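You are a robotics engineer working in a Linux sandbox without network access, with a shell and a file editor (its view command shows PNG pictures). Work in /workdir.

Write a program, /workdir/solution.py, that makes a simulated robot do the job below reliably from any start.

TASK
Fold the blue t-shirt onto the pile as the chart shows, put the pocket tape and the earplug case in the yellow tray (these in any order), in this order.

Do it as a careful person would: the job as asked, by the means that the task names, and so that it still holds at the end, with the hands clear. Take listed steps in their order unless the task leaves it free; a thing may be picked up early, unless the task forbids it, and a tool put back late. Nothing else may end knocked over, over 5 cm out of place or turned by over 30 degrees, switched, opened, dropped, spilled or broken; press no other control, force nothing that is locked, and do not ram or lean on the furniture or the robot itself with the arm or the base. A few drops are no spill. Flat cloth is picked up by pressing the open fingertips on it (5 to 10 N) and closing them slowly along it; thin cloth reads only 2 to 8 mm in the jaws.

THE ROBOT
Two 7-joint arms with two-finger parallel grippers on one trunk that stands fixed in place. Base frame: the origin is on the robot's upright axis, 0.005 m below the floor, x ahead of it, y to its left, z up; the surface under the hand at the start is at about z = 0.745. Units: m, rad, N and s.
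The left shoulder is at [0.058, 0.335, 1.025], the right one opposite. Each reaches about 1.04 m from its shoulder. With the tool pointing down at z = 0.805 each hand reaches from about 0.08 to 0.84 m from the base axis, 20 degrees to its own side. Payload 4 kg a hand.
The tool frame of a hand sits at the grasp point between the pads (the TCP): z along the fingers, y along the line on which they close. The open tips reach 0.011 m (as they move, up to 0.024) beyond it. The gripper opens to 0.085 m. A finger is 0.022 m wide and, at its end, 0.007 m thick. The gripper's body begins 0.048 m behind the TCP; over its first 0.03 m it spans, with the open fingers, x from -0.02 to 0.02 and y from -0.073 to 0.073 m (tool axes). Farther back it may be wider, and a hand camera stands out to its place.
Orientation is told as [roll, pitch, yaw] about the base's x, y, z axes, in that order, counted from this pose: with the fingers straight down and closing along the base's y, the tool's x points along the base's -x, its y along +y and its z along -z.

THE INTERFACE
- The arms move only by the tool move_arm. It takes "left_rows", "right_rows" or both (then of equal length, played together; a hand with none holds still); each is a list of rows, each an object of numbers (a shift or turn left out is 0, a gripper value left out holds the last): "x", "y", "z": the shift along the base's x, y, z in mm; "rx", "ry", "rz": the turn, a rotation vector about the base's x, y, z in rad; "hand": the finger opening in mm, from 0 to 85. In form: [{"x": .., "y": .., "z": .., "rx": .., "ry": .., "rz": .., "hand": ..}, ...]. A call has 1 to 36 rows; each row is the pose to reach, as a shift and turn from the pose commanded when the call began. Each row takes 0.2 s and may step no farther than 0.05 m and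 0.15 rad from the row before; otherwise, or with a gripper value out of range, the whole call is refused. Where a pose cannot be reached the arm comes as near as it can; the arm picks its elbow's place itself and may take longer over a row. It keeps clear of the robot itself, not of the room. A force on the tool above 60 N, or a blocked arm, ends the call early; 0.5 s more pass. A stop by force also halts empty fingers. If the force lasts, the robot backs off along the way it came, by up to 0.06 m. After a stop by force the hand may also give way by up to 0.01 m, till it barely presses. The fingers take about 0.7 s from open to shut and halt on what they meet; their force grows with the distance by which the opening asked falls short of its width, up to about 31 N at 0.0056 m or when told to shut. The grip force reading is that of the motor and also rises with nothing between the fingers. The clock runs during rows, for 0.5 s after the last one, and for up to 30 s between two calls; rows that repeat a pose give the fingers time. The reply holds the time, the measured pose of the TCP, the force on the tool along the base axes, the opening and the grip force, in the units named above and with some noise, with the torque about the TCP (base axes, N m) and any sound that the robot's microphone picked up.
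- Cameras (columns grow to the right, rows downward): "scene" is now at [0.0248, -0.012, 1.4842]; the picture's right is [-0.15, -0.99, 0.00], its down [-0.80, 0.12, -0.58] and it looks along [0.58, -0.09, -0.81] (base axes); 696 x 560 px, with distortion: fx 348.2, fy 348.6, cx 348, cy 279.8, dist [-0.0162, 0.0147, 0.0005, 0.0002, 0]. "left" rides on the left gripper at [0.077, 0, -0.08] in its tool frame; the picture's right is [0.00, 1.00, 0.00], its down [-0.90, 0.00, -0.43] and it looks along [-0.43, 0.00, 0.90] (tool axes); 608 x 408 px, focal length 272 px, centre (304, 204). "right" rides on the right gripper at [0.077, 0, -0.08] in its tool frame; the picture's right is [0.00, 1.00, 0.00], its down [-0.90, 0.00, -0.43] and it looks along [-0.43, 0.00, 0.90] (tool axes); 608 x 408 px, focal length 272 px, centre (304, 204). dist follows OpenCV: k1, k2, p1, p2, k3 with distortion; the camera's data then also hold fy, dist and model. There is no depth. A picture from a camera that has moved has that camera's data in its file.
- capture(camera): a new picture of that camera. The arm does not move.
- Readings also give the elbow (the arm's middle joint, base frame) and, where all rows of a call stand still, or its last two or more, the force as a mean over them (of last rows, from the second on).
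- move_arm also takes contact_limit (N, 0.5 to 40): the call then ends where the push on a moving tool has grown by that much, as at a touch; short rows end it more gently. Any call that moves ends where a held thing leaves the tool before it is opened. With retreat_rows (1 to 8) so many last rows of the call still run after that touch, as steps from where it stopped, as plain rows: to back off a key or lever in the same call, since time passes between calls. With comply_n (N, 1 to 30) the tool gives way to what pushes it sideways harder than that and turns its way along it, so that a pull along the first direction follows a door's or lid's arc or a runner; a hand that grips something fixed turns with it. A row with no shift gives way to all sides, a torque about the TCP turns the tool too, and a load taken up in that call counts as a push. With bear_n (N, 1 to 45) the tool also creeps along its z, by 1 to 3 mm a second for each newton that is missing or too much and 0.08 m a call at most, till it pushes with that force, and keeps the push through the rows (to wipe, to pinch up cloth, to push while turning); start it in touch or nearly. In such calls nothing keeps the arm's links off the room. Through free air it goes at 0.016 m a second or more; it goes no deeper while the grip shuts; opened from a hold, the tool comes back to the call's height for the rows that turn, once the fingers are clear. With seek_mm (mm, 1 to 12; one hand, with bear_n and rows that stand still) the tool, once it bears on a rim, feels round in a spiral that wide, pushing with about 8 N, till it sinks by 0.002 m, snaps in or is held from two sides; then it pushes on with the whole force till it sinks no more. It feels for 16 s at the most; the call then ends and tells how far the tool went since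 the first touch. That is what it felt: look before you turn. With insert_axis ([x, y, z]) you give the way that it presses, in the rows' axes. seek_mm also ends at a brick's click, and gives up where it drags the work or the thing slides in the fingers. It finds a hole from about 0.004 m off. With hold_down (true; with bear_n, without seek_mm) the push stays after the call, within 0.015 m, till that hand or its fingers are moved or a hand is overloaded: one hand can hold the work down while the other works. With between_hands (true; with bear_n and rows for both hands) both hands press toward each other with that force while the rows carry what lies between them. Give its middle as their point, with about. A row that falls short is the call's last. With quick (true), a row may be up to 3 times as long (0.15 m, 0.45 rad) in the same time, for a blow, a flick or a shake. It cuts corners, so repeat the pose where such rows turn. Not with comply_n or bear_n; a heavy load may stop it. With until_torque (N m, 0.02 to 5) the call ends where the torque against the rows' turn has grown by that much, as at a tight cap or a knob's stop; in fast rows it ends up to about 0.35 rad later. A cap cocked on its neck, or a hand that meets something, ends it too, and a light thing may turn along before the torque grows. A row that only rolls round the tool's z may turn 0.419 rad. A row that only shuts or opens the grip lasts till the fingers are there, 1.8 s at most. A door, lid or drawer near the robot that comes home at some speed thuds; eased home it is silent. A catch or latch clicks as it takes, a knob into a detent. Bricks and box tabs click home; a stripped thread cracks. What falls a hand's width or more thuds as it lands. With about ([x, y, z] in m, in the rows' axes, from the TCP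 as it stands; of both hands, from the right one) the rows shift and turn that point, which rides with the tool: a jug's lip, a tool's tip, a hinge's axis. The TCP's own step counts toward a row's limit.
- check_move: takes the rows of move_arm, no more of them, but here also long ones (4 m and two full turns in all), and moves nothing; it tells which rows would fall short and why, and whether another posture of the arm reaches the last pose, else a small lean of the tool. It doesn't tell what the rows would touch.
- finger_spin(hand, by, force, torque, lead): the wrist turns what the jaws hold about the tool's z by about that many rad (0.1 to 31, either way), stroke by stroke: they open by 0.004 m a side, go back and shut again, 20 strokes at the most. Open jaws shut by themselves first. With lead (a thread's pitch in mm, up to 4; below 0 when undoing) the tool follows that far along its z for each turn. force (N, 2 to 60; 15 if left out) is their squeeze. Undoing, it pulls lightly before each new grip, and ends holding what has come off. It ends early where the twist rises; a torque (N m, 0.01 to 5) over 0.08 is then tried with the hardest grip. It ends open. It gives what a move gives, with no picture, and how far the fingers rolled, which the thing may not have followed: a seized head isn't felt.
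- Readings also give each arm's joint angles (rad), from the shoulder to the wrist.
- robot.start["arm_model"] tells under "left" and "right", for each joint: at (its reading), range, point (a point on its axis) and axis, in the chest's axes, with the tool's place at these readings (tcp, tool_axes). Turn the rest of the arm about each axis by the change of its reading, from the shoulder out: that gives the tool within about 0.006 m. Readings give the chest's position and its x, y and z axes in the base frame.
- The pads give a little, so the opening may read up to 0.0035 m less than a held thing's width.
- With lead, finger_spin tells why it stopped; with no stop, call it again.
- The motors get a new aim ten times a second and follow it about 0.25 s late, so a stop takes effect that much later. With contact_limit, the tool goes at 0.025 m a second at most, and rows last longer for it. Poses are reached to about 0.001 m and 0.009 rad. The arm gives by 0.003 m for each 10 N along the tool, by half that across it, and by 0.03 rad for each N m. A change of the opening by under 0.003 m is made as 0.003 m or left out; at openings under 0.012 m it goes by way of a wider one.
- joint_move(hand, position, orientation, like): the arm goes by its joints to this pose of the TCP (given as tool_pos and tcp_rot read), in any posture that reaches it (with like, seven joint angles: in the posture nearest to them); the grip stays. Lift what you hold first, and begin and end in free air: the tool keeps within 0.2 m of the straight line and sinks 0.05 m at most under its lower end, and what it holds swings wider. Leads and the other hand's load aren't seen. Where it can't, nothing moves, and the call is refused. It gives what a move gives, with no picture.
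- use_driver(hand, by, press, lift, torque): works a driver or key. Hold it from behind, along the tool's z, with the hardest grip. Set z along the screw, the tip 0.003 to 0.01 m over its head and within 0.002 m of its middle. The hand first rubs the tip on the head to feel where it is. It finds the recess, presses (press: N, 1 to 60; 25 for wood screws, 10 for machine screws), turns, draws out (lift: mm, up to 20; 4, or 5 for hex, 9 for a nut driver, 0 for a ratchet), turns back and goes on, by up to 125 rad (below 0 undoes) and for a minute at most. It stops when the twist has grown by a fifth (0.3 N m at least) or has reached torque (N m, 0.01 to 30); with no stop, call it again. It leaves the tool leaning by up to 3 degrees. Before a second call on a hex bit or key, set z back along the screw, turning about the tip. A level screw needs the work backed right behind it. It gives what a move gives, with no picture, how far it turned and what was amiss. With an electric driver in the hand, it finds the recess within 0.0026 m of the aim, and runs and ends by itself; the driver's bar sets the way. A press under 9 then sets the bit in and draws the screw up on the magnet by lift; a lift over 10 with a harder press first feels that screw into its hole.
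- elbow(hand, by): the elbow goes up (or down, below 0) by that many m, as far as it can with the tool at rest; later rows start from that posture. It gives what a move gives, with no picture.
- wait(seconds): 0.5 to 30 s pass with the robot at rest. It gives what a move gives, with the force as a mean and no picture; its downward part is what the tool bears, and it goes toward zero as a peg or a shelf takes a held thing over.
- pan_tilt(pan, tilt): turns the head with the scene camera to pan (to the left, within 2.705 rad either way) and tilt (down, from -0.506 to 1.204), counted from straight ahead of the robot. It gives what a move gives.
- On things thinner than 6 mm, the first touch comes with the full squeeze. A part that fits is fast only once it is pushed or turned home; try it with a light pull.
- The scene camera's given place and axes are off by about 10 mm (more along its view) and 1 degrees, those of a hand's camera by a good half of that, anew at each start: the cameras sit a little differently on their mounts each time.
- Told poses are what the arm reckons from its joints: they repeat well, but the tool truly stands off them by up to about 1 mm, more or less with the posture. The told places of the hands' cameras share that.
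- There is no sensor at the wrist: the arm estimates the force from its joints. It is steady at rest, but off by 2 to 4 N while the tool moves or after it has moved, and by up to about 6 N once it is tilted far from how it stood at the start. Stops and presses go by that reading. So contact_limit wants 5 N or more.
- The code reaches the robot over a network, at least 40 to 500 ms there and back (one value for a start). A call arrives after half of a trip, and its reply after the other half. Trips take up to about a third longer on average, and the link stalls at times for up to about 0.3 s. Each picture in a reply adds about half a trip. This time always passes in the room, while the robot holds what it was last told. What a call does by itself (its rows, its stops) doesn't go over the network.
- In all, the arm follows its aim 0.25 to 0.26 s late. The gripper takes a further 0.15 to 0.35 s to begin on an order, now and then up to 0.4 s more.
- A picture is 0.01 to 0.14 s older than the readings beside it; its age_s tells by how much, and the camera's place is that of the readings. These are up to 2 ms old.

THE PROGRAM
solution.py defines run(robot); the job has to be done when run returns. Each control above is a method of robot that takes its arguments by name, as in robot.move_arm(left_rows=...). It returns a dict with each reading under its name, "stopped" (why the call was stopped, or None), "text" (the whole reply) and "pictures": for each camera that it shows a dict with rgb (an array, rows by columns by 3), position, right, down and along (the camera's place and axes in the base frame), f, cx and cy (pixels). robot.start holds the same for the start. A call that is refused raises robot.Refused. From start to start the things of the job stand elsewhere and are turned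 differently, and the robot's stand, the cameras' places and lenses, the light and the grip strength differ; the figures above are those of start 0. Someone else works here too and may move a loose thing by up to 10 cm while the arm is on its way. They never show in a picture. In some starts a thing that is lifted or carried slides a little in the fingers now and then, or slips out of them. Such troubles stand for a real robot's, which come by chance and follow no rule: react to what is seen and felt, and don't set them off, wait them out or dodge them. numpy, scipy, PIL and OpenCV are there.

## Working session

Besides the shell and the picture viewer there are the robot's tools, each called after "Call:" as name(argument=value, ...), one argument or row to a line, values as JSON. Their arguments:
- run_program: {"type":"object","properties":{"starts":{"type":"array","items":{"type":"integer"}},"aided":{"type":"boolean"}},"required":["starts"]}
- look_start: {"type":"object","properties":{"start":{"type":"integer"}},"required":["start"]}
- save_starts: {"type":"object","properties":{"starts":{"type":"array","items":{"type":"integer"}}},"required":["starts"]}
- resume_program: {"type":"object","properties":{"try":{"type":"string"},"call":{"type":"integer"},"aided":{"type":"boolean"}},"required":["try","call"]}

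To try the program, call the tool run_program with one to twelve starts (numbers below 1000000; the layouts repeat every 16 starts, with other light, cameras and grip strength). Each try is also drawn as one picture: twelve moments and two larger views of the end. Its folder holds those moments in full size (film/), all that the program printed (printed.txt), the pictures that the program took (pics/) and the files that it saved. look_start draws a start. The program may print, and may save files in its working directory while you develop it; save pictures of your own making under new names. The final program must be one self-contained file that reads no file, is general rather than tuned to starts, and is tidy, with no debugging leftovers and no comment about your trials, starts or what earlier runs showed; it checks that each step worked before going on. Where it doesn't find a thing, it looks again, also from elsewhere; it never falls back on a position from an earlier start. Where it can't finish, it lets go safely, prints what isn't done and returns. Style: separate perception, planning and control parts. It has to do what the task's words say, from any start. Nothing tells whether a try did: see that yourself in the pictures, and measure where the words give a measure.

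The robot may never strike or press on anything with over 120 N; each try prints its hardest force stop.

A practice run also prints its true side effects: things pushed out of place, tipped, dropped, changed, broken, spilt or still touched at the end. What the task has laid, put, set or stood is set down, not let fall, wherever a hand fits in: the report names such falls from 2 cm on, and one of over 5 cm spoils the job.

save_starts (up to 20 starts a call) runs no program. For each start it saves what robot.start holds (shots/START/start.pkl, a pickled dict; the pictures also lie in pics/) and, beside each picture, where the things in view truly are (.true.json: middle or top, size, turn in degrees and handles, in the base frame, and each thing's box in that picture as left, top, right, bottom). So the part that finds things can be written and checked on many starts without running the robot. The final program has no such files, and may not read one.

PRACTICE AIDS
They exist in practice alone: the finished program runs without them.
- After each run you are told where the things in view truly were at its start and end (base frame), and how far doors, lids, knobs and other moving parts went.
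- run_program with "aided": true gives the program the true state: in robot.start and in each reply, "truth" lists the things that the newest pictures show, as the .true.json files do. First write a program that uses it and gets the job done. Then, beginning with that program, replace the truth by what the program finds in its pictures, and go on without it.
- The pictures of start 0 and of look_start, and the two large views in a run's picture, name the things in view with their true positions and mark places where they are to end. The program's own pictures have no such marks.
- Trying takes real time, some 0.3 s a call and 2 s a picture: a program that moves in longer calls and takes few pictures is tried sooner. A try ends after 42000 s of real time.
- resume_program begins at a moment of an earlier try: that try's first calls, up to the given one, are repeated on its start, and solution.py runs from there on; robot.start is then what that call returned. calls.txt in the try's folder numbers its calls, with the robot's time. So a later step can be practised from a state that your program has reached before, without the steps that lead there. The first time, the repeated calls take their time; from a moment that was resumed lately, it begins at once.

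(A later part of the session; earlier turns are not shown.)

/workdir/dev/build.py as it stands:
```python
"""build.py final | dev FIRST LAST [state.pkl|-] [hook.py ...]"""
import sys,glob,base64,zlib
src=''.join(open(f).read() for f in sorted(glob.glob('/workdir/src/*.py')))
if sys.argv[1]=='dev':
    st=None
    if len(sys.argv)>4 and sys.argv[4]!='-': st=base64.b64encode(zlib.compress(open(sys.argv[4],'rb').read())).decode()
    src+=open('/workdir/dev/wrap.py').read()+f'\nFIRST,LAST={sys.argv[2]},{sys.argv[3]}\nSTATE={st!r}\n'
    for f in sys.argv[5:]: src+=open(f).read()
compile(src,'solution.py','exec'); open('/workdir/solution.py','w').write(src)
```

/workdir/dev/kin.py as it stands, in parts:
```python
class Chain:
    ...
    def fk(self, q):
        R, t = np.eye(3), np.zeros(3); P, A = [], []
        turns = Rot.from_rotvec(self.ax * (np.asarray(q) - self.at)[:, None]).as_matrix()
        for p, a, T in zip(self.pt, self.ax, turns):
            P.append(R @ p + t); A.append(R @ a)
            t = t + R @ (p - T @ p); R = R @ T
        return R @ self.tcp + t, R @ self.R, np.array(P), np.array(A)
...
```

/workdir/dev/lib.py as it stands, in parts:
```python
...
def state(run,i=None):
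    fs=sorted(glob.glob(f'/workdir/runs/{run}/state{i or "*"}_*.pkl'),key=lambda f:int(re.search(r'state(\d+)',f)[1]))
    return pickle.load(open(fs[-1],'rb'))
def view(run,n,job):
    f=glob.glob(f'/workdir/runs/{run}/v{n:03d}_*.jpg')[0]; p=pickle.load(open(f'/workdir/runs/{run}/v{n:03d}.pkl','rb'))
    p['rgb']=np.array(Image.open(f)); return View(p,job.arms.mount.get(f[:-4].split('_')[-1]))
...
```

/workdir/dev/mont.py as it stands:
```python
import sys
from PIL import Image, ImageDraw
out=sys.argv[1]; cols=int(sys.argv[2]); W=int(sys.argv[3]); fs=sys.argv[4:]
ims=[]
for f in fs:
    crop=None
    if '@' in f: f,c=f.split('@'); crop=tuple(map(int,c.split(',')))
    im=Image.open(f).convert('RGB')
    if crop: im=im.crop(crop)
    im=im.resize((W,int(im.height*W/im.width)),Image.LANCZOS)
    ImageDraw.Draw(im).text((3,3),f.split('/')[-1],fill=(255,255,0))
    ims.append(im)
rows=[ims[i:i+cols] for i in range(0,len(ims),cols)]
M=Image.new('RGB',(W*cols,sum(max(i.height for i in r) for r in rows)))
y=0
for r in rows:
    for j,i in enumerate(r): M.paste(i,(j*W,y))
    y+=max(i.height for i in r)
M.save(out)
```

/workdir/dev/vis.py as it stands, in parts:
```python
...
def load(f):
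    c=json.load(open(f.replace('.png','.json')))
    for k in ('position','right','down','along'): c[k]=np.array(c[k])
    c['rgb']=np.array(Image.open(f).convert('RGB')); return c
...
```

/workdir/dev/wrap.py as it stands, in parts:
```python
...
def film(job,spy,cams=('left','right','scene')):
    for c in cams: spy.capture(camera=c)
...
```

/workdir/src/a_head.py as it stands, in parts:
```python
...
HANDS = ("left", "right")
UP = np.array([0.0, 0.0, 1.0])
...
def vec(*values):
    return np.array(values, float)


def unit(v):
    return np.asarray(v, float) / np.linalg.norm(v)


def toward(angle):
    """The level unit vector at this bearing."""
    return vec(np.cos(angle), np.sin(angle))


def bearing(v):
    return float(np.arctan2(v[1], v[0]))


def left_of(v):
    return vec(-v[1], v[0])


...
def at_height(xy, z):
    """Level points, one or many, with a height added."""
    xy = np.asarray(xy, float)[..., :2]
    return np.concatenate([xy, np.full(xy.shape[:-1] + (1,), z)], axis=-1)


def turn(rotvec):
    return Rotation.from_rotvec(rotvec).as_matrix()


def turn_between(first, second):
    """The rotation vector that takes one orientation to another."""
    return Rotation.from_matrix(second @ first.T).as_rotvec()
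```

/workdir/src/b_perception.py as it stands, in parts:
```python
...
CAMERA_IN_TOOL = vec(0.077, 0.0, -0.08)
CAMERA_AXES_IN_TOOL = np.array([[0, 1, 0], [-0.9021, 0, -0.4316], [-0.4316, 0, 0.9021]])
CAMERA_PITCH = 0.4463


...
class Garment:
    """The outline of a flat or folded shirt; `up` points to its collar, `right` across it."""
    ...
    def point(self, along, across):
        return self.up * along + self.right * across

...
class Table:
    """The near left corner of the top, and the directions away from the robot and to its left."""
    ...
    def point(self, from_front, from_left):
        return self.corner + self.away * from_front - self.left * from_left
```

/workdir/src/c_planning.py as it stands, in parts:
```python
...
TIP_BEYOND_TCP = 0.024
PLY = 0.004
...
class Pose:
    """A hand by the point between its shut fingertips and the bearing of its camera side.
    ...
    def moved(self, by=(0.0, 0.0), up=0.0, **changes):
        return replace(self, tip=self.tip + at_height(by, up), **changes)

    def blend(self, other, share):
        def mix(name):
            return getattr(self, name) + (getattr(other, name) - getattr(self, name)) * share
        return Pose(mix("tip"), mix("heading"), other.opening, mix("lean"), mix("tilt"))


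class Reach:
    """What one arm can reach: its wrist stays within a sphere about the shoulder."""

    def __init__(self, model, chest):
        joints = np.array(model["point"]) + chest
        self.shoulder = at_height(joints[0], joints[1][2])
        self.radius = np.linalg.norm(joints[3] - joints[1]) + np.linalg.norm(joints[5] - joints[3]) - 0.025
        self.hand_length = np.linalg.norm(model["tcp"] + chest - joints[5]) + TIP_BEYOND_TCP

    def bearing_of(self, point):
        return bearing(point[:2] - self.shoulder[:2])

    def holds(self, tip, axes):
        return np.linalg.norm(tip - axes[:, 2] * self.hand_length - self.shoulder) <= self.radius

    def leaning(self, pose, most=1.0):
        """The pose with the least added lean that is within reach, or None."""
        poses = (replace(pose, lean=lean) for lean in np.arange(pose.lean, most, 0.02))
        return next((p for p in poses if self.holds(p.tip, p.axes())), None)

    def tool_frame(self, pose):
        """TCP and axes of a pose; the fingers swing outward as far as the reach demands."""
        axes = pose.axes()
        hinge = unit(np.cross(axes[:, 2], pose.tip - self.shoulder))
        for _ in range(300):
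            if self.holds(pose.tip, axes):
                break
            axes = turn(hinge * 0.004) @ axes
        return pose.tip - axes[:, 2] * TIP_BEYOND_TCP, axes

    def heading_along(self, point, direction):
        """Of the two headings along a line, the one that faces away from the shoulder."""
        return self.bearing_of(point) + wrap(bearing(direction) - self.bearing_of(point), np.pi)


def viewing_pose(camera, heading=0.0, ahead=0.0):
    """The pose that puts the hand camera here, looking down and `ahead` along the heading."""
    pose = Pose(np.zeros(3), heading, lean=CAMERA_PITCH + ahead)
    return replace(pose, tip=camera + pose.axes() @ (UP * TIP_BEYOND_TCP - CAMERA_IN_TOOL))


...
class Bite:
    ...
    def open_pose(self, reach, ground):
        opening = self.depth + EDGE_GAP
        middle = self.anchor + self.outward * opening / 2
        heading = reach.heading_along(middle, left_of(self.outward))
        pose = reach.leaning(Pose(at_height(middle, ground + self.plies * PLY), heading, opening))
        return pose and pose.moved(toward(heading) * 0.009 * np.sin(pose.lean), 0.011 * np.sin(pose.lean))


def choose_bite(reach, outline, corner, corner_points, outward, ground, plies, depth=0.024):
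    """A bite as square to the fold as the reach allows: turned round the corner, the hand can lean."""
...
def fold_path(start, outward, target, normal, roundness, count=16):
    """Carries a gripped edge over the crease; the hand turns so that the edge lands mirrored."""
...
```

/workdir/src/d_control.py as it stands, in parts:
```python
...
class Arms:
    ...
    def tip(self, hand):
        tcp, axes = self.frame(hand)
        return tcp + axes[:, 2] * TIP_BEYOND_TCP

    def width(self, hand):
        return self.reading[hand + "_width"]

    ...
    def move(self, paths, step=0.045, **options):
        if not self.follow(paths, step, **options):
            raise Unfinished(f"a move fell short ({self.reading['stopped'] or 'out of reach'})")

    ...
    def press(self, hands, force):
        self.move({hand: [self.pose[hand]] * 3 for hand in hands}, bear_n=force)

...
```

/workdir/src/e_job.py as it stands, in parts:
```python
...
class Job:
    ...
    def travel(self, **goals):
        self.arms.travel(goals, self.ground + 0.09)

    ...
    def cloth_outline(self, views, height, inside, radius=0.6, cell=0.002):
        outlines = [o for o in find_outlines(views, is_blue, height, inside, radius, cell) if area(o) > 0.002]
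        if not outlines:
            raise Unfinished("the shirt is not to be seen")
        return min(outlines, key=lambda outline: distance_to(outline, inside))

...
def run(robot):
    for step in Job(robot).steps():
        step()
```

View /tmp/a.png

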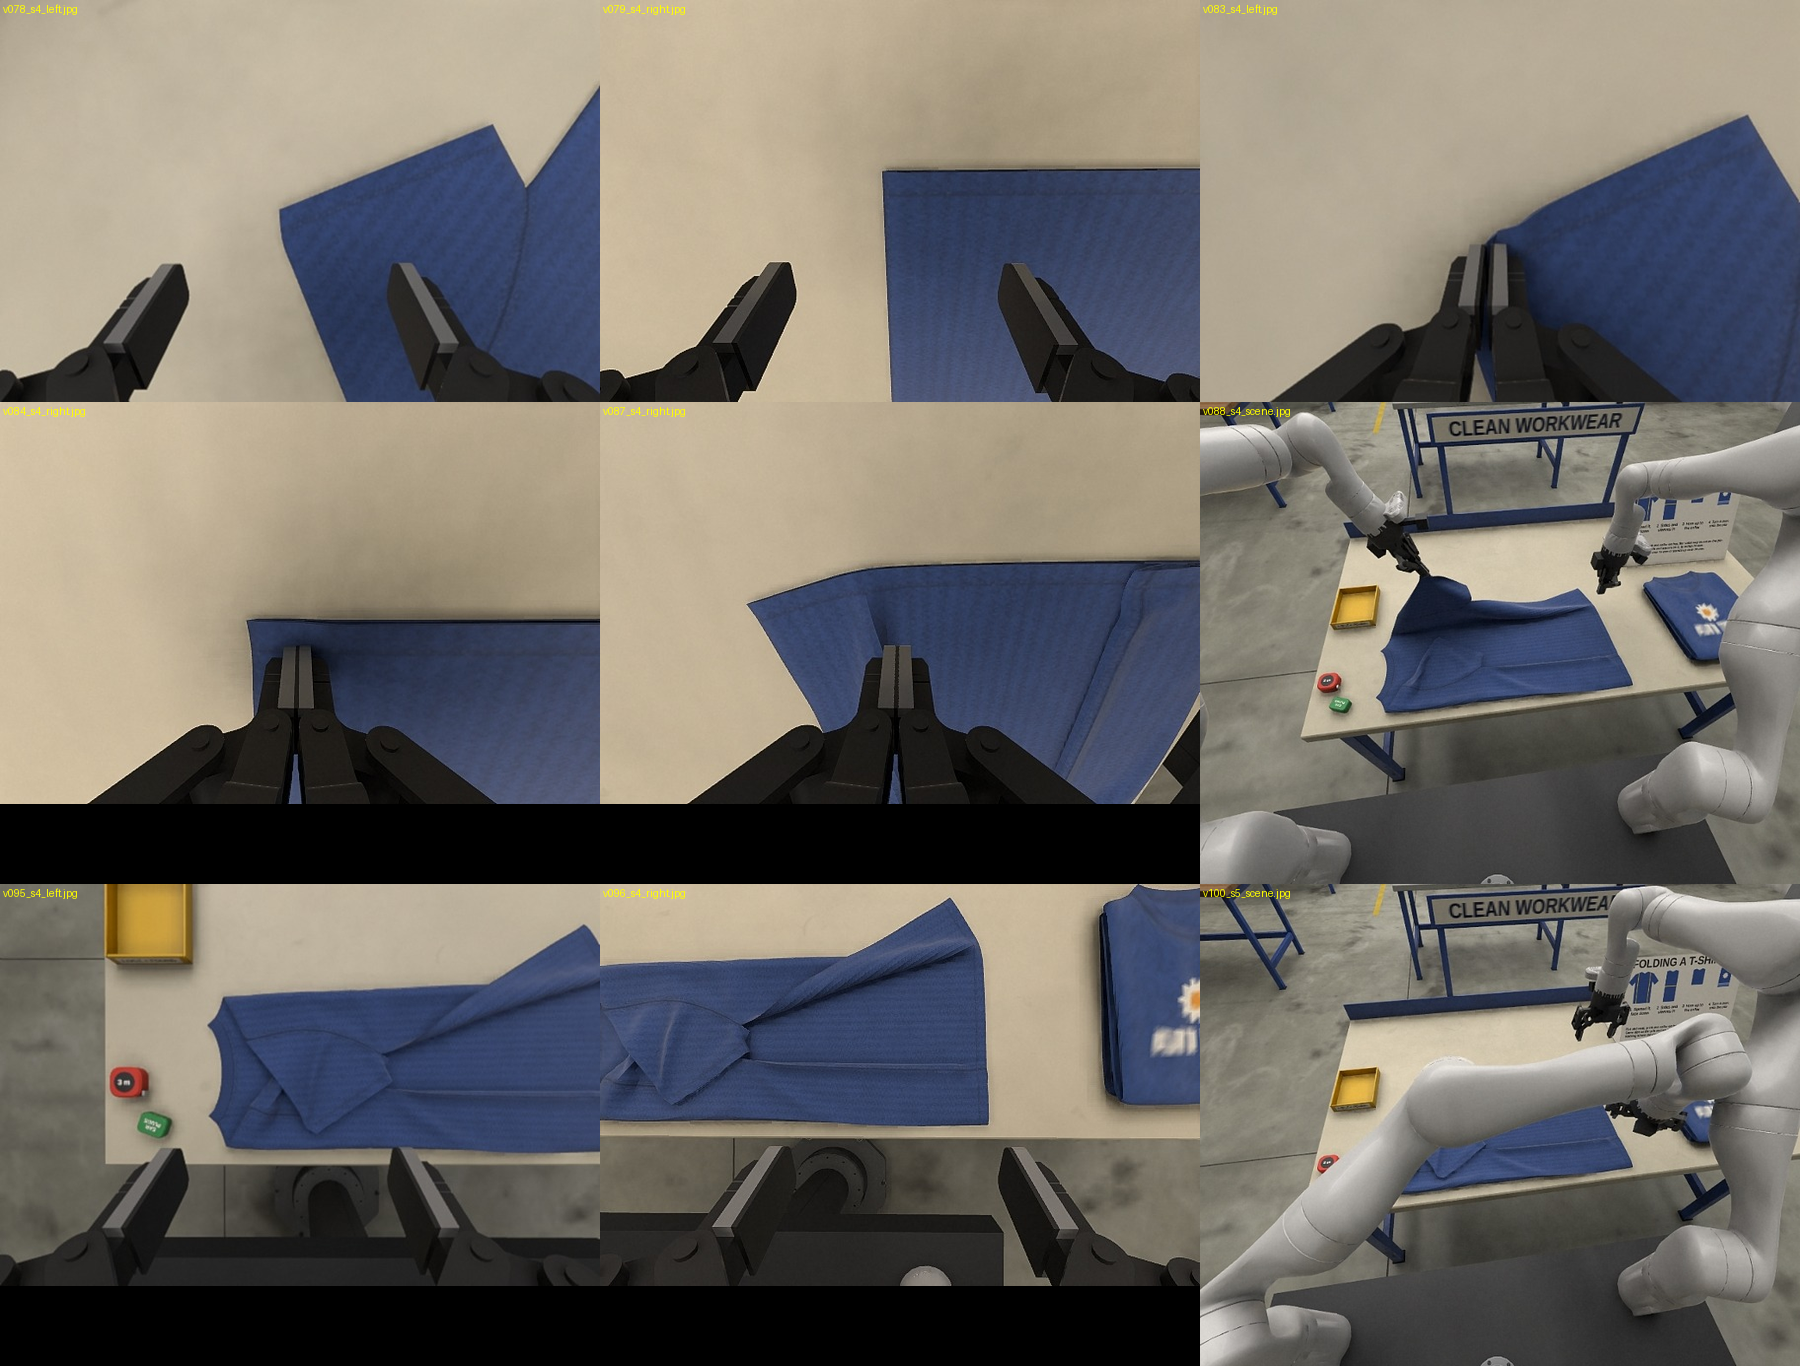

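```bash
cd /workdir && cat > dev/h_grip.py <<'EOF'
def hook(job,spy):
    def test():
        arms,shirt=job.arms,job.shirt
        out=shirt.right; H='right'
        for k,(name,gap0,tf) in enumerate([('c.08',0.008,lambda g:0.08),('var',0.008,lambda g:min(0.15,0.0024/(0.007+g))),('c.15',0.008,lambda g:0.15),('c.04',0.008,lambda g:0.04),('on',-0.007,lambda g:0.04)]):
            p=shirt.point(shirt.bottom+0.02+k*0.085,shirt.sides[1])
            heading=bearing(-shirt.up); sgn=np.sign(left_of(toward(heading))@-out)
            job.travel(right=Pose(at_height(p,job.ground+0.06),heading),left=replace(viewing_pose(at_height(p+vec(-0.04,0.27),job.ground+0.17),heading=-1.4,ahead=0.5)))
            o=job.cloth_outline([arms.view(H)],job.ground+0.003,p-out*0.03,0.12,0.0007)
            e=(o[np.abs((o-p)@shirt.up)<0.01]-p)@out; edge=p+out*e.max()
            depth=0.024 if gap0>0 else 0.034
            op=depth+gap0; anchor=edge-out*depth
            P=Pose(at_height(anchor+out*op/2,job.ground+PLY),heading,op,tilt=sgn*tf(op))
            arms.move({H:[P.moved(up=0.04),P.moved(up=0.02),P.moved(up=0.01),P]})
            arms.press([H],7)
            s=arms.pose[H]
            arms.move({H:[s.moved(-out*(op-max(g,PLY))/2,opening=g,tilt=sgn*tf(g)) for g in [*np.linspace(op,0,7)[1:],0,0]]},bear_n=7)
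            w=arms.width(H); film(job,spy,('right',))
            s=arms.pose[H]
            arms.move({H:[s.moved(-out*0.005,0.03)]}); film(job,spy,('right','left'))
            print(name,w,arms.width(H))
            arms.move({H:[s.moved(out*0.02,0.003),s.moved(out*0.02,0.003,opening=0.03),s.moved(out*0.04,0.003,opening=0.03),s.moved(out*0.05,0.05,opening=0.03)]})
    job.steps=lambda:[test]
    job.__class__.__getstate__=lambda s:{k:v for k,v in s.__dict__.items() if k!='steps'}
EOF
python3 dev/build.py dev 0 1 runs/008_start0/state4_call75.pkl dev/h_grip.py; sed -n 73,78p runs/008_start0/calls.txt | cut -c1-200; sed -n '/^1[3-9] /,/Traceback/p' runs/008_start12/log.txt | cut -c1-300 | head -20; grep -B14 Traceback runs/008_start15/log.txt | cut -c1-300
```

```text
73 143.4 s move_arm
74 143.6 s capture
75 143.8 s capture
76 148.2 s move_arm
77 149.9 s move_arm
78 150.1 s capture
13 capture right
Traceback (most recent call last):
14 capture left
15 capture right
16 capture scene
  seen shirt: middle [ 0.762 -0.309] dir 87.2 L 0.700 W 0.490 neckoff 0.001
  ground 0.745300299998799 0 0
  true blue t-shirt {'centre': [0.762, -0.294, 0.747], 'corners': [[1.142, -0.14, 0.747], [0.399, -0.103, 0.747], [0.495, -0.649, 0.747], [0.992, -0.673, 0.747]], 'top_z': 0.752, 'own_corners': [[0.992, -0.673, 0.747], [0.495, -0.649, 0.747], [0.41, -0.094, 0.747], [1.133, -0.13, 0.746]], 'lies_open
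  true pocket tape {'centre': [0.456, 0.038, 0.758], 'yaw': -86.0, 'tilt': 0, 'foot_top_z': [0.745, 0.771]}
  true earplug case {'centre': [0.491, 0.26, 0.755], 'yaw': -162.0, 'tilt': 0, 'foot_top_z': [0.745, 0.765]}
  true folded t-shirtTrue {'centre': [0.578, -0.843, 0.774], 'yaw': -85.0, 'tilt': 0, 'foot_top_z': [0.765, 0.784]}
  true folded t-shirtFalse {'centre': [0.594, -0.841, 0.754], 'yaw': -88.0, 'tilt': 0, 'foot_top_z': [0.742, 0.767]}
  true yellow tray {'centre': [0.589, 0.14, 0.76], 'yaw': -93.0, 'tilt': 0, 'foot_top_z': [0.745, 0.775]}
33 move_arm t=77.2 real=58 {'left_rows': 26}
      l [0.3368, 0.3418, 0.7976] F [0.2, -1.2, 0.7] w 0.0459 g 29.5 q [-2.4 -0.8 -1.8  2.4 -1.1  0.9 -0.3]
34 move_arm t=80.5 real=61 {'left_rows': 11, 'contact_limit': 6} stopped in row 11 (left hand): the force on the tool changed by as much as was asked; the commanded pose now lies on the row's line, as far along as the tool got
      l [0.3368, 0.3421, 0.7587] F [-0.6, -0.2, 2.9] w 0.0459 g 29.1 q [-2.4 -0.9 -1.9  2.4 -1.3  0.9 -0.1]
35 move_arm t=82.1 real=62 {'left_rows': 2}
      l [0.3369, 0.3421, 0.7587] F [-0.3, -0.2, 2.5] w 0.0599 g 0.0 q [-2.4 -0.9 -1.9  2.4 -1.3  0.9 -0.1]
36 move_arm t=83.3 real=63 {'left_rows': 2}
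      l [0.3368, 0.3424, 0.8188] F [-1.5, -0.6, -0.6] w 0.0599 g 0.0 q [-2.3 -0.8 -1.7  2.3 -1.1  1.  -0.3]
37 move_arm t=86.6 real=65 {'left_rows': 16} left hand out of reach, approached as far as the arm can: row 11 (row 11: joint 4 at its end (1 is at the shoulder); short by 0.004 m and 0.07 rad)
      l [0.2942, 0.3376, 0.9023] F [1.3, -1.0, 1.0] w 0.0848 g 0.0 q [-1.3 -0.3 -1.2  2.5 -0.4  0.5 -0.1]
38 joint_move t=90.4 real=67 {'hand': 'left'}
      l [0.2718, 0.3422, 0.9773] F [0.1, -0.7, -0.2] w 0.0848 g 0.2 q [-0.3 -0.5 -0.1  2.5 -0.2  0.7  0.4]
39 move_arm t=91.5 real=68 {'left_rows': 3} left hand out of reach, approached as far as the arm can: row 1 (row 1: joint 4 at its end (1 is at the shoulder); short by 0.022 m and 0.0 rad)
      l [0.2722, 0.3418, 0.9744] F [-1.3, -1.3, 0.6] w 0.0848 g 0.1 q [-0.5 -0.5 -0.1  2.5 -0.3  0.7  0.5]
Traceback (most recent call last):
```

Call:
resume_program(
  try="008_start0",
  call=75,
)

```text
start 0: the program ran to its end; ended at 219 s after 51 calls; force stops 0; side effects: ww tray was pushed out of place; picture: runs/009_start0/film.png
truly, at the start (base frame, m): blue t-shirt middle [0.732, -0.195, 0.747], its own corners (two of the hem, then the upper outer ends) [[0.981, -0.563, 0.747], [0.484, -0.563, 0.747], [0.37, -0.013, 0.747], [1.094, -0.013, 0.746]], the middle of its top edge [0.732, 0.118, 0.747], 100% lying open; pocket tape middle [0.387, 0.184, 0.758], turned -173.0 degrees; yellow tray top [0.537, 0.229, 0.749], turned -90.0 degrees; earplug case middle [0.394, 0.355, 0.755], turned 70.0 degrees; yellow tray middle [0.537, 0.229, 0.76], turned -90.0 degrees
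truly, at the end (base frame, m): blue t-shirt middle [0.556, -0.069, 0.749], its own corners (two of the hem, then the upper outer ends) [[0.762, -0.418, 0.747], [0.47, -0.424, 0.756], [0.581, 0.102, 0.758], [0.858, 0.125, 0.746]], the middle of its top edge [0.491, 0.235, 0.747], 77% lying open; pocket tape middle [0.465, 0.394, 0.758], turned -90.0 degrees; yellow tray top [0.745, 0.361, 0.749], turned -90.0 degrees; earplug case middle [0.394, 0.355, 0.755], turned 70.0 degrees; yellow tray middle [0.745, 0.361, 0.76], turned -90.0 degrees
c.08 0.002 0.002
var 0.0016 0.0016
c.15 0.002 0.002
c.04 0.0032 0.0032
on 0.0 0.0
real 535
```

```bash
cd /workdir && r=runs/009_start0 && ls $r/v*.jpg | wc -l && python3 - <<'EOF'
import glob,subprocess
fs=sorted(glob.glob('/workdir/runs/009_start0/v*.jpg'))
a=[]
for k in range(5):
    a+=[fs[4*k+1]+'@190,170,420,370',fs[4*k+2]+'@190,170,420,370',fs[4*k+3]+'@170,100,400,300']
a=[a[3*k+j] for j in range(3) for k in range(5)]
subprocess.run(['python3','dev/mont.py','/tmp/a.png','5','340']+a)
EOF
sed -n '/Traceback/,/Error/p' runs/008_start12/log.txt | tail -4
```

```text
20
  File "solution.py", line 727, in survey
    left = unit(fronts[0] - fronts[1])
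                ~~~~~~~~~~^~~~~~~~~~~
TypeError: unsupported operand type(s) for -: 'NoneType' and 'float'
```

View /tmp/a.png

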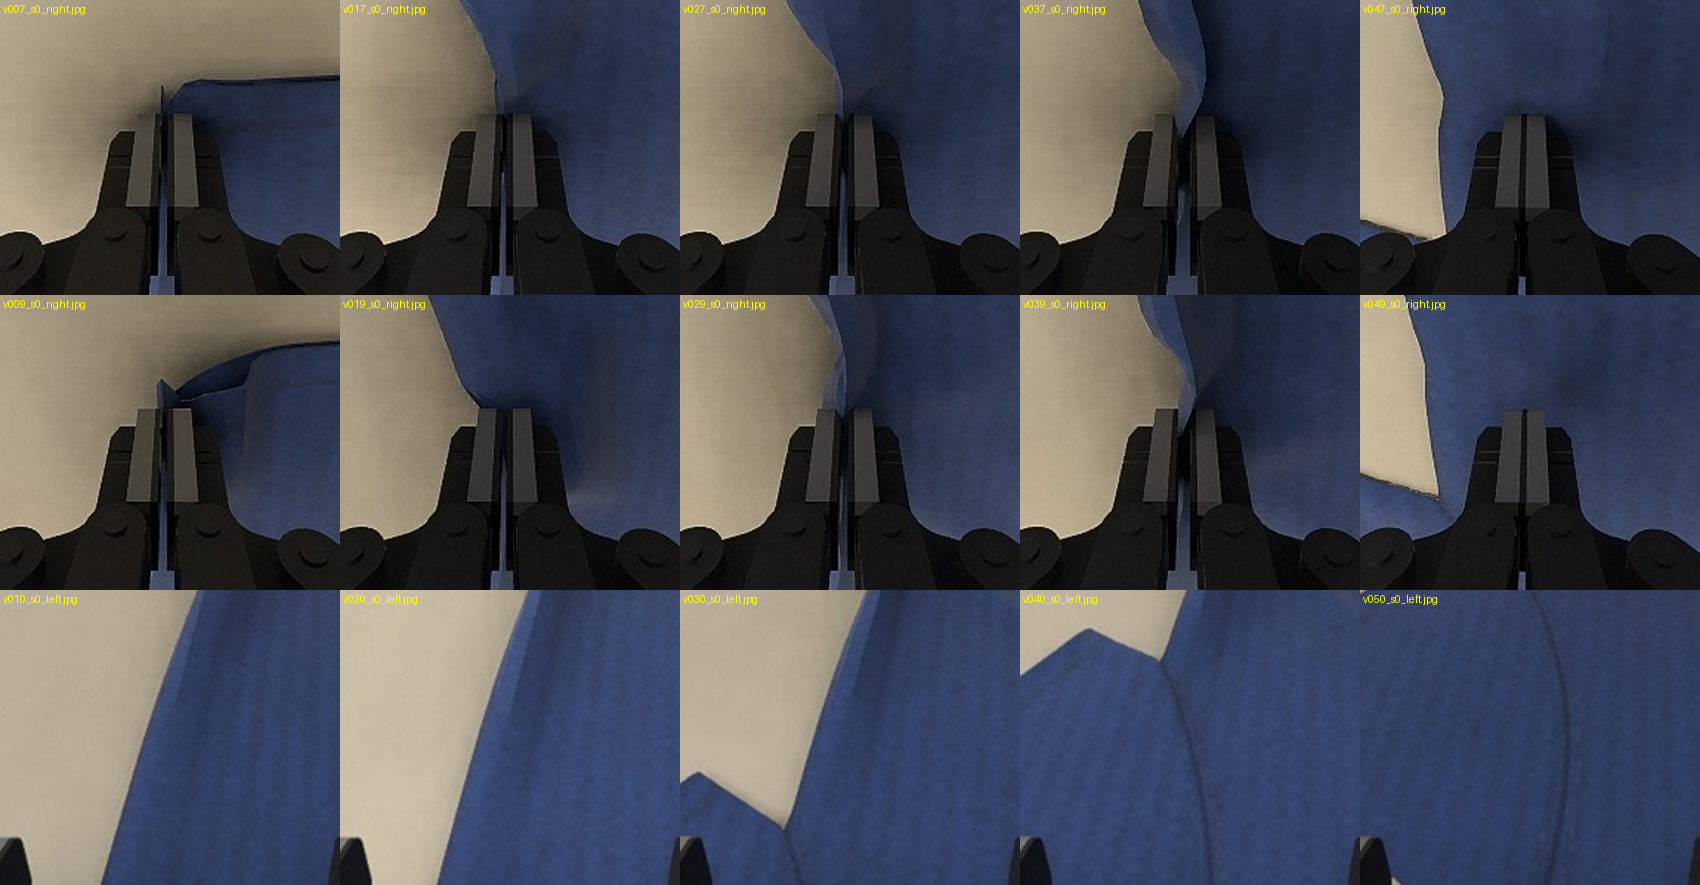

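```bash
cd /workdir && cat > dev/clear.py <<'EOF'
exec(open('/workdir/dev/lib.py').read()); Rot=Rotation
exec(open('/workdir/dev/kin.py').read())
S=pickle.load(open('/workdir/shots/0/start.pkl','rb'))
CH={h:Chain(S['arm_model'][h],vec(*S['chest position'])) for h in HANDS}
RE={h:Reach(S['arm_model'][h],vec(*S['chest position'])) for h in HANDS}
def body(h,q):
    tcp,R,P,A=CH[h].fk(q)
    pts=[P[1],P[3],P[5],tcp]
    return np.vstack([np.linspace(a,b,20) for a,b in zip(pts,pts[1:])]+[tcp+R@CAMERA_IN_TOOL])
def clearance(ql,qr):
    d=np.linalg.norm(body('left',ql)[:,None]-body('right',qr)[None],axis=-1)
    i,j=np.unravel_index(d.argmin(),d.shape); return round(d.min(),3),round(i/20,1),round(j/20,1)
EOF
python3 - <<'EOF'
exec(open('/workdir/dev/clear.py').read())
print(clearance([1.1,1.1,-0.7,0.6,1.,1.3,-1.],[-0.3,0.8,-0.5,1.,0.4,1.4,-0.1]))
for h,q in (('left',[1.1,1.1,-0.7,0.6,1.,1.3,-1.]),('right',[-0.3,0.8,-0.5,1.,0.4,1.4,-0.1])): print(CH[h].fk(q)[2], CH[h].lim.T)
job=state('008_start0',1)
import subprocess
subprocess.run('python3 dev/mont.py /tmp/a.png 2 608 runs/008_start12/v009*.jpg runs/008_start12/v010*.jpg',shell=True)
EOF
grep -h "meet" runs/*/log.txt runs/*/printed.txt | cut -c1-250 | head
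```

```text
(np.float64(0.08), np.float64(2.0), np.float64(0.6))
[[ 0.06   0.33   0.897]
 [ 0.065  0.332  1.025]
 [ 0.156  0.168  1.12 ]
 [ 0.235  0.     1.22 ]
 [ 0.251 -0.208  1.221]
 [ 0.261 -0.313  1.22 ]
 [ 0.326 -0.35   1.07 ]] [[-3.054 -2.199 -3.054  0.035 -3.054 -2.042 -3.054]
 [ 3.054  2.199  3.054  2.531  3.054  2.042  3.054]]
[[ 0.06  -0.33   0.897]
 [ 0.059 -0.335  1.025]
 [ 0.201 -0.386  1.172]
 [ 0.345 -0.425  1.32 ]
 [ 0.549 -0.394  1.291]
 [ 0.653 -0.381  1.274]
 [ 0.656 -0.388  1.107]] [[-3.054 -2.199 -3.054  0.035 -3.054 -2.042 -3.054]
 [ 3.054  2.199  3.054  2.531  3.054  2.042  3.054]]
97 move_arm t=180.2 real=451 {'left_rows': 15, 'right_rows': 15} left hand out of reach, approached as far as the arm can: row 13 (row 13: the arm would meet the other arm; short by 0.015 m and 0.017 rad)
97 move_arm t=182.8 real=501 {'left_rows': 15, 'right_rows': 15} left hand out of reach, approached as far as the arm can: row 13 (row 13: the arm would meet the other arm; short by 0.019 m and 0.017 rad) right hand out of reach, approached as far as
```

View /tmp/a.png

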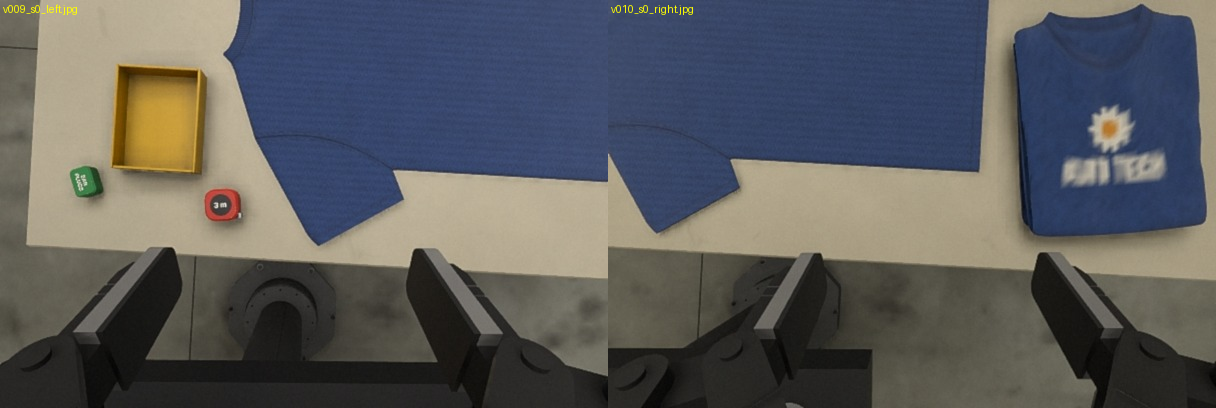

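```bash
cd /workdir && python3 - <<'EOF'
import re
p='src/c_planning.py'; s=open(p).read()
a=s.index('class Reach:'); b=s.index('    def heading_along')
s=s[:a]+'''class Reach:
    """What one arm can reach: its wrist stays between two spheres about the shoulder."""

    def __init__(self, model, chest):
        joints = np.array(model["point"]) + chest
        self.shoulder = at_height(joints[0], joints[1][2])
        self.upper_arm, self.forearm = np.linalg.norm(joints[[3, 5]] - joints[[1, 3]], axis=1)
        self.hand_length = np.linalg.norm(model["tcp"] + chest - joints[5]) + TIP_BEYOND_TCP
        self.longest = self.upper_arm + self.forearm - 0.025
        self.shortest = np.linalg.norm(vec(self.upper_arm, 0) + self.forearm * toward(model["range"][3][1])) + 0.022

    def bearing_of(self, point):
        return bearing(point[:2] - self.shoulder[:2])

    def span(self, tip, axes):
        """From the shoulder to the wrist."""
        return tip - axes[:, 2] * self.hand_length - self.shoulder

    def holds(self, tip, axes):
        return self.shortest <= np.linalg.norm(self.span(tip, axes)) <= self.longest

    def leaning(self, pose, most=1.0):
        """The pose with the least lean that is within reach, or None."""
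        poses = (replace(pose, lean=lean) for lean in sorted(np.arange(-0.3, most, 0.02), key=abs))
        return next((p for p in poses if self.holds(p.tip, p.axes())), None)

    def tool_frame(self, pose):
        """TCP and axes of a pose; the fingers swing in or out as far as the reach demands."""
        axes = pose.axes()
        hinge = unit(np.cross(axes[:, 2], pose.tip - self.shoulder))
        nudge = turn(hinge * 0.004 * np.sign(np.linalg.norm(self.span(pose.tip, axes)) - self.shortest))
        for _ in range(300):
            if self.holds(pose.tip, axes):
                break
            axes = nudge @ axes
        return pose.tip - axes[:, 2] * TIP_BEYOND_TCP, axes

    def posture(self, pose, swivel):
        """Joint angles for a pose, with the elbow swung outward from straight up by `swivel`."""
        side, axes = -np.sign(self.shoulder[1]), self.tool_frame(pose)[1]
        span = self.span(pose.tip, axes)
        cosine = (span @ span - self.upper_arm ** 2 - self.forearm ** 2) / (2 * self.upper_arm * self.forearm)
        bend = np.arccos(np.clip(cosine, -1, 1))
        hinge = turn(unit(span) * side * swivel) @ unit(np.cross(UP, span))
        upper = turn(-hinge * bearing(vec(self.upper_arm, 0) + self.forearm * toward(bend))) @ unit(span)
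        shoulder = np.column_stack([np.cross(hinge, upper), hinge, upper])
        wrist = (turn(hinge * bend) @ shoulder).T @ axes @ turn(UP * np.pi)
        first, last = Rotation.from_matrix([shoulder, wrist]).as_euler("ZYZ")
        return vec(*first, bend, *last) * vec(side, 1, -side, 1, -side, 1, -side)

'''+s[b:]
s=s.replace('''def viewing_pose(camera, heading=0.0, ahead=0.0):
    """The pose that puts the hand camera here, looking down and `ahead` along the heading."""
    pose = Pose(np.zeros(3), heading, lean=CAMERA_PITCH + ahead)
''','''def viewing_pose(camera, heading=0.0, lean=0.2):
    """The pose that puts the hand camera here; at this lean it sees all round what is below it."""
    pose = Pose(np.zeros(3), heading, lean=lean)
''')
s=s.replace('''        pose = reach.leaning(Pose(at_height(middle, ground + self.plies * PLY), heading, opening))
        return pose and pose.moved(toward(heading) * 0.009 * np.sin(pose.lean), 0.011 * np.sin(pose.lean))
''','''        tilt = np.sign(left_of(toward(heading)) @ -self.outward) * 0.05 * (1 + self.plies)
        pose = reach.leaning(Pose(at_height(middle, ground + self.plies * PLY), heading, opening, tilt=tilt))
        return pose and pose.moved(toward(heading) * 0.009 * np.sin(pose.lean), 0.011 * abs(np.sin(pose.lean)))
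''')
open(p,'w').write(s)
p='src/b_perception.py'; s=open(p).read()
s=s.replace("CAMERA_PITCH = 0.4463\n","")
open(p,'w').write(s)
EOF
cat >> dev/clear.py <<'EOF'
def track(h,q,pose):
    p,R=RE[h].tool_frame(pose); c=CH[h]; q=np.array(q,float)
    for i in range(30):
        pp,RR,P,A=c.fk(q); e=np.r_[p-pp,0.3*Rot.from_matrix(R@RR.T).as_rotvec()]
        if np.linalg.norm(e)<2e-4: break
        J=np.vstack([np.cross(A,pp-P).T,0.3*A.T]); dq=J.T@np.linalg.solve(J@J.T+1e-5*np.eye(6),e)
        q=q+dq*min(1,0.2/np.abs(dq).max())
    return q
def rect(x0,x1,y0,y1):
    c=np.array([[x0,y0],[x1,y0],[x1,y1],[x0,y1],[x0,y0]])
    return np.vstack([np.linspace(a,b,int(np.linalg.norm(b-a)/0.002),endpoint=False) for a,b in zip(c,c[1:])])
def simulate(starts,paths,sw,show=False):
    q={h:track(h,RE[h].posture(starts[h],sw[h]),starts[h]) for h in HANDS}; last=dict(starts); out=[]; mx=np.zeros((2,7))
    for k in range(len(paths['left'])):
        for s in (0.25,0.5,0.75,1):
            for i,h in enumerate(HANDS): q[h]=track(h,q[h],last[h].blend(paths[h][k],s)); mx[i]=np.maximum(mx[i],abs(q[h]))
            out.append(tuple(map(float,clearance(q['left'],q['right'])))+(k+s,))
        last={h:paths[h][k] for h in HANDS}
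        if show: print(k,out[-1],q['left'].round(1),q['right'].round(1))
    return min(out),mx.round(1).tolist()
EOF
python3 - <<'EOF'
exec(open('/workdir/dev/clear.py').read())
for h in HANDS:
    P=Pose(vec(0.5,-0.1,0.85),0.4,lean=0.2); q=RE[h].posture(P,0.6); t,R,Pp,A=CH[h].fk(q); print(h,q,t,RE[h].tool_frame(P)[0],np.linalg.norm(turn_between(R,P.axes())),Pp[3],RE[h].shortest)
g=0.745
for x0,top in ((0.33,0.27),(0.41,0.21),(0.33,0.21)):
    sh=Garment(rect(x0,x0+0.278,top-0.7,top),vec(0,1))
    B={h:choose_bite(RE[h],sh.outline,sh.point(sh.bottom,a),s*sh.right-sh.up,-sh.up,g,2) for h,a,s in zip(HANDS,sh.sides,(-1,1))}
    st={h:B[h].open_pose(RE[h],g) for h in HANDS}; print([(round(p.heading,2),round(p.lean,2),round(p.tilt,2),B[h].outward) for h,p in st.items()])
    paths={h:fold_path(st[h],B[h].outward,st[h].tip+vec(0,0.61,0.01),sh.up,1.25) for h in HANDS}
    for sw in ((0,0.3),(0.3,0.3),(0.3,0.8),(0.6,0.6),(0.6,1.0),(0,1.0)): print(x0,top,sw,simulate(st,paths,dict(zip(HANDS,sw))))
EOF
```

```text
left [ 0.534  0.928 -0.753  1.19   0.824  1.271 -1.732] [ 0.492 -0.097  0.88 ] [ 0.496 -0.102  0.874] 0.0002475733199493945 [0.351 0.166 1.281] 0.2652901260956172
right [-0.131  0.697 -0.978  1.829  0.865  0.856 -0.844] [ 0.487 -0.105  0.88 ] [ 0.496 -0.102  0.874] 0.00014892310208415636 [ 0.323 -0.373  1.351] 0.26523018025777634
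[(-0.7, np.float64(0.46), np.float64(0.15), array([-0.643, -0.766])), (-0.0, np.float64(0.0), np.float64(0.15), array([-0., -1.]))]
0.33 0.27 (0, 0.3) ((0.052, 2.0, 0.4, 1.25), [[1.4, 1.3, 0.4, 2.2, 0.5, 1.5, 2.0], [0.6, 1.3, 0.5, 1.5, 0.2, 1.6, 0.8]])
0.33 0.27 (0.3, 0.3) ((0.052, 2.0, 0.4, 1.25), [[1.3, 1.3, 0.3, 2.2, 0.8, 1.5, 2.3], [0.6, 1.3, 0.5, 1.5, 0.2, 1.6, 0.8]])
0.33 0.27 (0.3, 0.8) ((0.075, 2.0, 0.3, 0.5), [[1.3, 1.3, 0.3, 2.2, 0.8, 1.5, 2.3], [0.7, 1.3, 1.1, 1.4, 0.8, 1.7, 0.9]])
0.33 0.27 (0.6, 0.6) ((0.068, 2.0, 0.3, 0.75), [[1.2, 1.3, 0.6, 2.2, 1.1, 1.6, 2.5], [0.6, 1.3, 0.9, 1.5, 0.6, 1.6, 0.9]])
0.33 0.27 (0.6, 1.0) ((0.081, 2.0, 0.3, 0.25), [[1.2, 1.3, 0.6, 2.2, 1.1, 1.6, 2.5], [0.8, 1.4, 1.3, 1.4, 0.9, 1.7, 1.0]])
0.33 0.27 (0, 1.0) ((0.081, 2.0, 0.3, 0.25), [[1.4, 1.3, 0.4, 2.2, 0.5, 1.5, 2.0], [0.8, 1.4, 1.3, 1.4, 0.9, 1.7, 1.0]])
[(-0.87, np.float64(0.66), np.float64(0.15), array([-0.766, -0.643])), (-0.0, np.float64(0.0), np.float64(0.15), array([-0., -1.]))]
0.41 0.21 (0, 0.3) ((0.069, 2.0, 0.4, 2.75), [[1.4, 1.3, 0.4, 1.8, 0.6, 1.4, 2.0], [0.5, 1.3, 0.4, 1.0, 0.2, 1.8, 0.6]])
0.41 0.21 (0.3, 0.3) ((0.069, 2.0, 0.4, 2.75), [[1.3, 1.3, 0.3, 1.8, 0.9, 1.5, 2.3], [0.5, 1.3, 0.4, 1.0, 0.2, 1.8, 0.6]])
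0.41 0.21 (0.3, 0.8) ((0.098, 2.0, 0.4, 1.75), [[1.3, 1.3, 0.3, 1.8, 0.9, 1.5, 2.3], [0.6, 1.3, 0.9, 1.0, 0.7, 1.8, 0.8]])
0.41 0.21 (0.6, 0.6) ((0.088, 2.0, 0.4, 2), [[1.2, 1.4, 0.6, 1.8, 1.2, 1.6, 2.5], [0.6, 1.3, 0.7, 1.0, 0.5, 1.8, 0.7]])
0.41 0.21 (0.6, 1.0) ((0.106, 2.0, 0.4, 1.25), [[1.2, 1.4, 0.6, 1.8, 1.2, 1.6, 2.5], [0.7, 1.4, 1.2, 1.0, 0.9, 1.8, 0.8]])
0.41 0.21 (0, 1.0) ((0.106, 2.0, 0.4, 1.25), [[1.4, 1.3, 0.4, 1.8, 0.6, 1.4, 2.0], [0.7, 1.4, 1.2, 1.0, 0.9, 1.8, 0.8]])
[(-0.87, np.float64(0.58), np.float64(0.15), array([-0.766, -0.643])), (-0.0, np.float64(0.0), np.float64(0.15), array([-0., -1.]))]
0.33 0.21 (0, 0.3) ((0.043, 2.0, 0.3, 1.5), [[1.5, 1.3, 0.4, 2.0, 0.5, 1.5, 2.1], [0.6, 1.1, 0.5, 1.4, 0.2, 1.6, 0.8]])
0.33 0.21 (0.3, 0.3) ((0.043, 2.0, 0.3, 1.5), [[1.3, 1.3, 0.3, 2.0, 0.9, 1.6, 2.4], [0.6, 1.1, 0.5, 1.4, 0.2, 1.6, 0.8]])
0.33 0.21 (0.3, 0.8) ((0.067, 2.0, 0.2, 1), [[1.3, 1.3, 0.3, 2.0, 0.9, 1.6, 2.4], [0.8, 1.2, 1.1, 1.4, 0.7, 1.6, 1.0]])
0.33 0.21 (0.6, 0.6) ((0.059, 2.0, 0.3, 1.25), [[1.3, 1.4, 0.6, 2.0, 1.2, 1.7, 2.6], [0.7, 1.2, 0.9, 1.4, 0.5, 1.6, 0.9]])
0.33 0.21 (0.6, 1.0) ((0.073, 2.0, 0.2, 0.75), [[1.3, 1.4, 0.6, 2.0, 1.2, 1.7, 2.6], [0.9, 1.3, 1.3, 1.4, 0.9, 1.7, 1.0]])
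0.33 0.21 (0, 1.0) ((0.073, 2.0, 0.2, 0.75), [[1.5, 1.3, 0.4, 2.0, 0.5, 1.5, 2.1], [0.9, 1.3, 1.3, 1.4, 0.9, 1.7, 1.0]])
```

```bash
cd /workdir && cat >> dev/clear.py <<'EOF'
def layout(i):
    t=[x for x in json.load(open(glob.glob(f'/workdir/shots/{i}/pics/*scene.true.json')[0])) if x['name']=='blue t-shirt'][0]
    c=np.array(t['own_corners'])[:,:2]; away=unit(c[0]-c[1]); left=left_of(away); n=vec(*t['neck'][:2])
    return Table(n-0.40*away+0.33*left,away,left)
def trect(T,f0,f1,l0,l1): return np.array([T.point(*p) for p in rect(f0,f1,l0,l1)])
EOF
python3 - <<'EOF'
exec(open('/workdir/dev/clear.py').read())
g=0.74
for i in range(16):
    T=layout(i); f0=max(0.015,0.33-max(T.point(0,0.31)[0],T.point(0,1.01)[0]))
    l0=max(0.005,T.point(f0,0)[1]-0.38)
    sh=Garment(trect(T,f0,f0+0.278,l0,l0+0.7),vec(0,1))
    B={h:choose_bite(RE[h],sh.outline,sh.point(sh.bottom,a),s*sh.right-sh.up,-sh.up,g,2) for h,a,s in zip(HANDS,sh.sides,(-1,1))}
    st={h:B[h].open_pose(RE[h],g) for h in HANDS}
    paths={h:fold_path(st[h],B[h].outward,st[h].tip+at_height(sh.up*0.61,0.01),sh.up,1.25) for h in HANDS}
    e=paths['right'][-1]; sw=np.linalg.norm(turn_between(e.axes(),RE['right'].tool_frame(e)[1]))
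    print(i,T.corner,f'{np.degrees(bearing(T.away)):.0f}',st['left'].tip[:2],f"h {st['left'].heading:.2f} lean {st['left'].lean:.2f} endswing {sw:.2f}",simulate(st,paths,dict(left=0.3,right=1.0))[0],simulate(st,paths,dict(left=0.3,right=1.4))[0])
EOF
```

```text
Traceback (most recent call last):
  File "<stdin>", line 4, in <module>
  File "<string>", line 34, in layout
TypeError: string indices must be integers, not 'str'
```

```bash
cd /workdir && python3 -c "
import json,glob
d=json.load(open(glob.glob('/workdir/shots/0/pics/*scene.true.json')[0])); print(d.keys())" && sed -i "s/\[0\])) if x\['name'\]/[0]))['things'] if x['name']/" dev/clear.py && cat > /tmp/t.py <<'EOF'
exec(open('/workdir/dev/clear.py').read())
g=0.74
for i in range(16):
    T=layout(i); f0=max(0.015,0.33-max(T.point(0,0.31)[0],T.point(0,1.01)[0]))
    l0=max(0.005,T.point(f0,0)[1]-0.38)
    sh=Garment(trect(T,f0,f0+0.278,l0,l0+0.7),vec(0,1))
    B={h:choose_bite(RE[h],sh.outline,sh.point(sh.bottom,a),s*sh.right-sh.up,-sh.up,g,2) for h,a,s in zip(HANDS,sh.sides,(-1,1))}
    st={h:B[h].open_pose(RE[h],g) for h in HANDS}
    paths={h:fold_path(st[h],B[h].outward,st[h].tip+at_height(sh.up*0.61,0.01),sh.up,1.25) for h in HANDS}
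    e=paths['right'][-1]; sw=np.linalg.norm(turn_between(e.axes(),RE['right'].tool_frame(e)[1]))
    print(i,T.corner,f'{np.degrees(bearing(T.away)):.0f}',st['left'].tip[:2],f"h {st['left'].heading:.2f} lean {st['left'].lean:.2f} endswing {sw:.2f}",simulate(st,paths,dict(left=0.3,right=1.0))[0],simulate(st,paths,dict(left=0.3,right=1.4))[0])
EOF
python3 /tmp/t.py
```

```text
dict_keys(['time_s', 'things'])
0 [0.332 0.448] 0 [ 0.368 -0.316] h -0.26 lean 0.24 endswing 0.27 (0.124, 2.0, 0.4, 0.25) (0.135, 2.0, 0.4, 0.25)
1 [0.383 0.431] -5 [ 0.35  -0.313] h -0.27 lean 0.18 endswing 0.29 (0.136, 2.0, 0.4, 0.25) (0.147, 2.0, 0.4, 0.25)
2 [0.227 0.424] 6 [ 0.34  -0.308] h -0.07 lean 0.24 endswing 0.16 (0.101, 2.0, 0.4, 0.25) (0.112, 2.0, 0.4, 0.25)
3 [0.323 0.376] 1 [ 0.377 -0.323] h -0.24 lean 0.30 endswing 0.25 (0.113, 2.0, 0.4, 0.25) (0.123, 2.0, 0.4, 0.25)
4 [0.341 0.479] 2 [ 0.4   -0.315] h -0.23 lean 0.30 endswing 0.32 (0.122, 2.0, 0.4, 0.25) (0.131, 2.0, 0.4, 0.25)
5 [0.281 0.36 ] 0 [ 0.349 -0.341] h -0.35 lean 0.28 endswing 0.17 (0.106, 2.0, 0.4, 0.25) (0.116, 2.0, 0.4, 0.25)
6 [0.317 0.48 ] 1 [ 0.372 -0.315] h -0.24 lean 0.24 endswing 0.26 (0.122, 2.0, 0.4, 0.25) (0.132, 2.0, 0.4, 0.25)
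7 [0.317 0.413] -3 [ 0.329 -0.315] h -0.23 lean 0.18 endswing 0.22 (0.122, 2.0, 0.4, 0.25) (0.134, 2.0, 0.4, 0.25)
8 [0.328 0.402] -5 [ 0.314 -0.312] h -0.18 lean 0.16 endswing 0.21 (0.123, 2.0, 0.4, 0.25) (0.135, 2.0, 0.4, 0.25)
9 [0.263 0.452] 3 [ 0.345 -0.313] h -0.20 lean 0.20 endswing 0.19 (0.115, 2.0, 0.4, 0.25) (0.126, 2.0, 0.4, 0.25)
10 [0.363 0.45 ] 1 [ 0.407 -0.316] h -0.25 lean 0.30 endswing 0.34 (0.126, 2.0, 0.5, 0.25) (0.135, 2.0, 0.4, 0.25)
11 [0.358 0.355] -3 [ 0.361 -0.347] h -0.31 lean 0.34 endswing 0.22 (0.104, 2.0, 0.4, 0.25) (0.113, 2.0, 0.4, 0.25)
12 [0.394 0.368] -3 [ 0.397 -0.334] h -0.31 lean 0.34 endswing 0.33 (0.122, 2.0, 0.4, 0.25) (0.131, 2.0, 0.4, 0.25)
13 [0.315 0.445] -0 [ 0.35  -0.315] h -0.18 lean 0.24 endswing 0.23 (0.115, 2.0, 0.4, 0.25) (0.126, 2.0, 0.4, 0.25)
14 [0.399 0.419] -2 [ 0.409 -0.316] h -0.30 lean 0.28 endswing 0.38 (0.135, 2.0, 0.5, 0.25) (0.145, 2.0, 0.5, 0.25)
15 [0.295 0.389] 2 [ 0.357 -0.314] h -0.22 lean 0.22 endswing 0.22 (0.118, 2.0, 0.4, 0.25) (0.129, 2.0, 0.4, 0.25)
```

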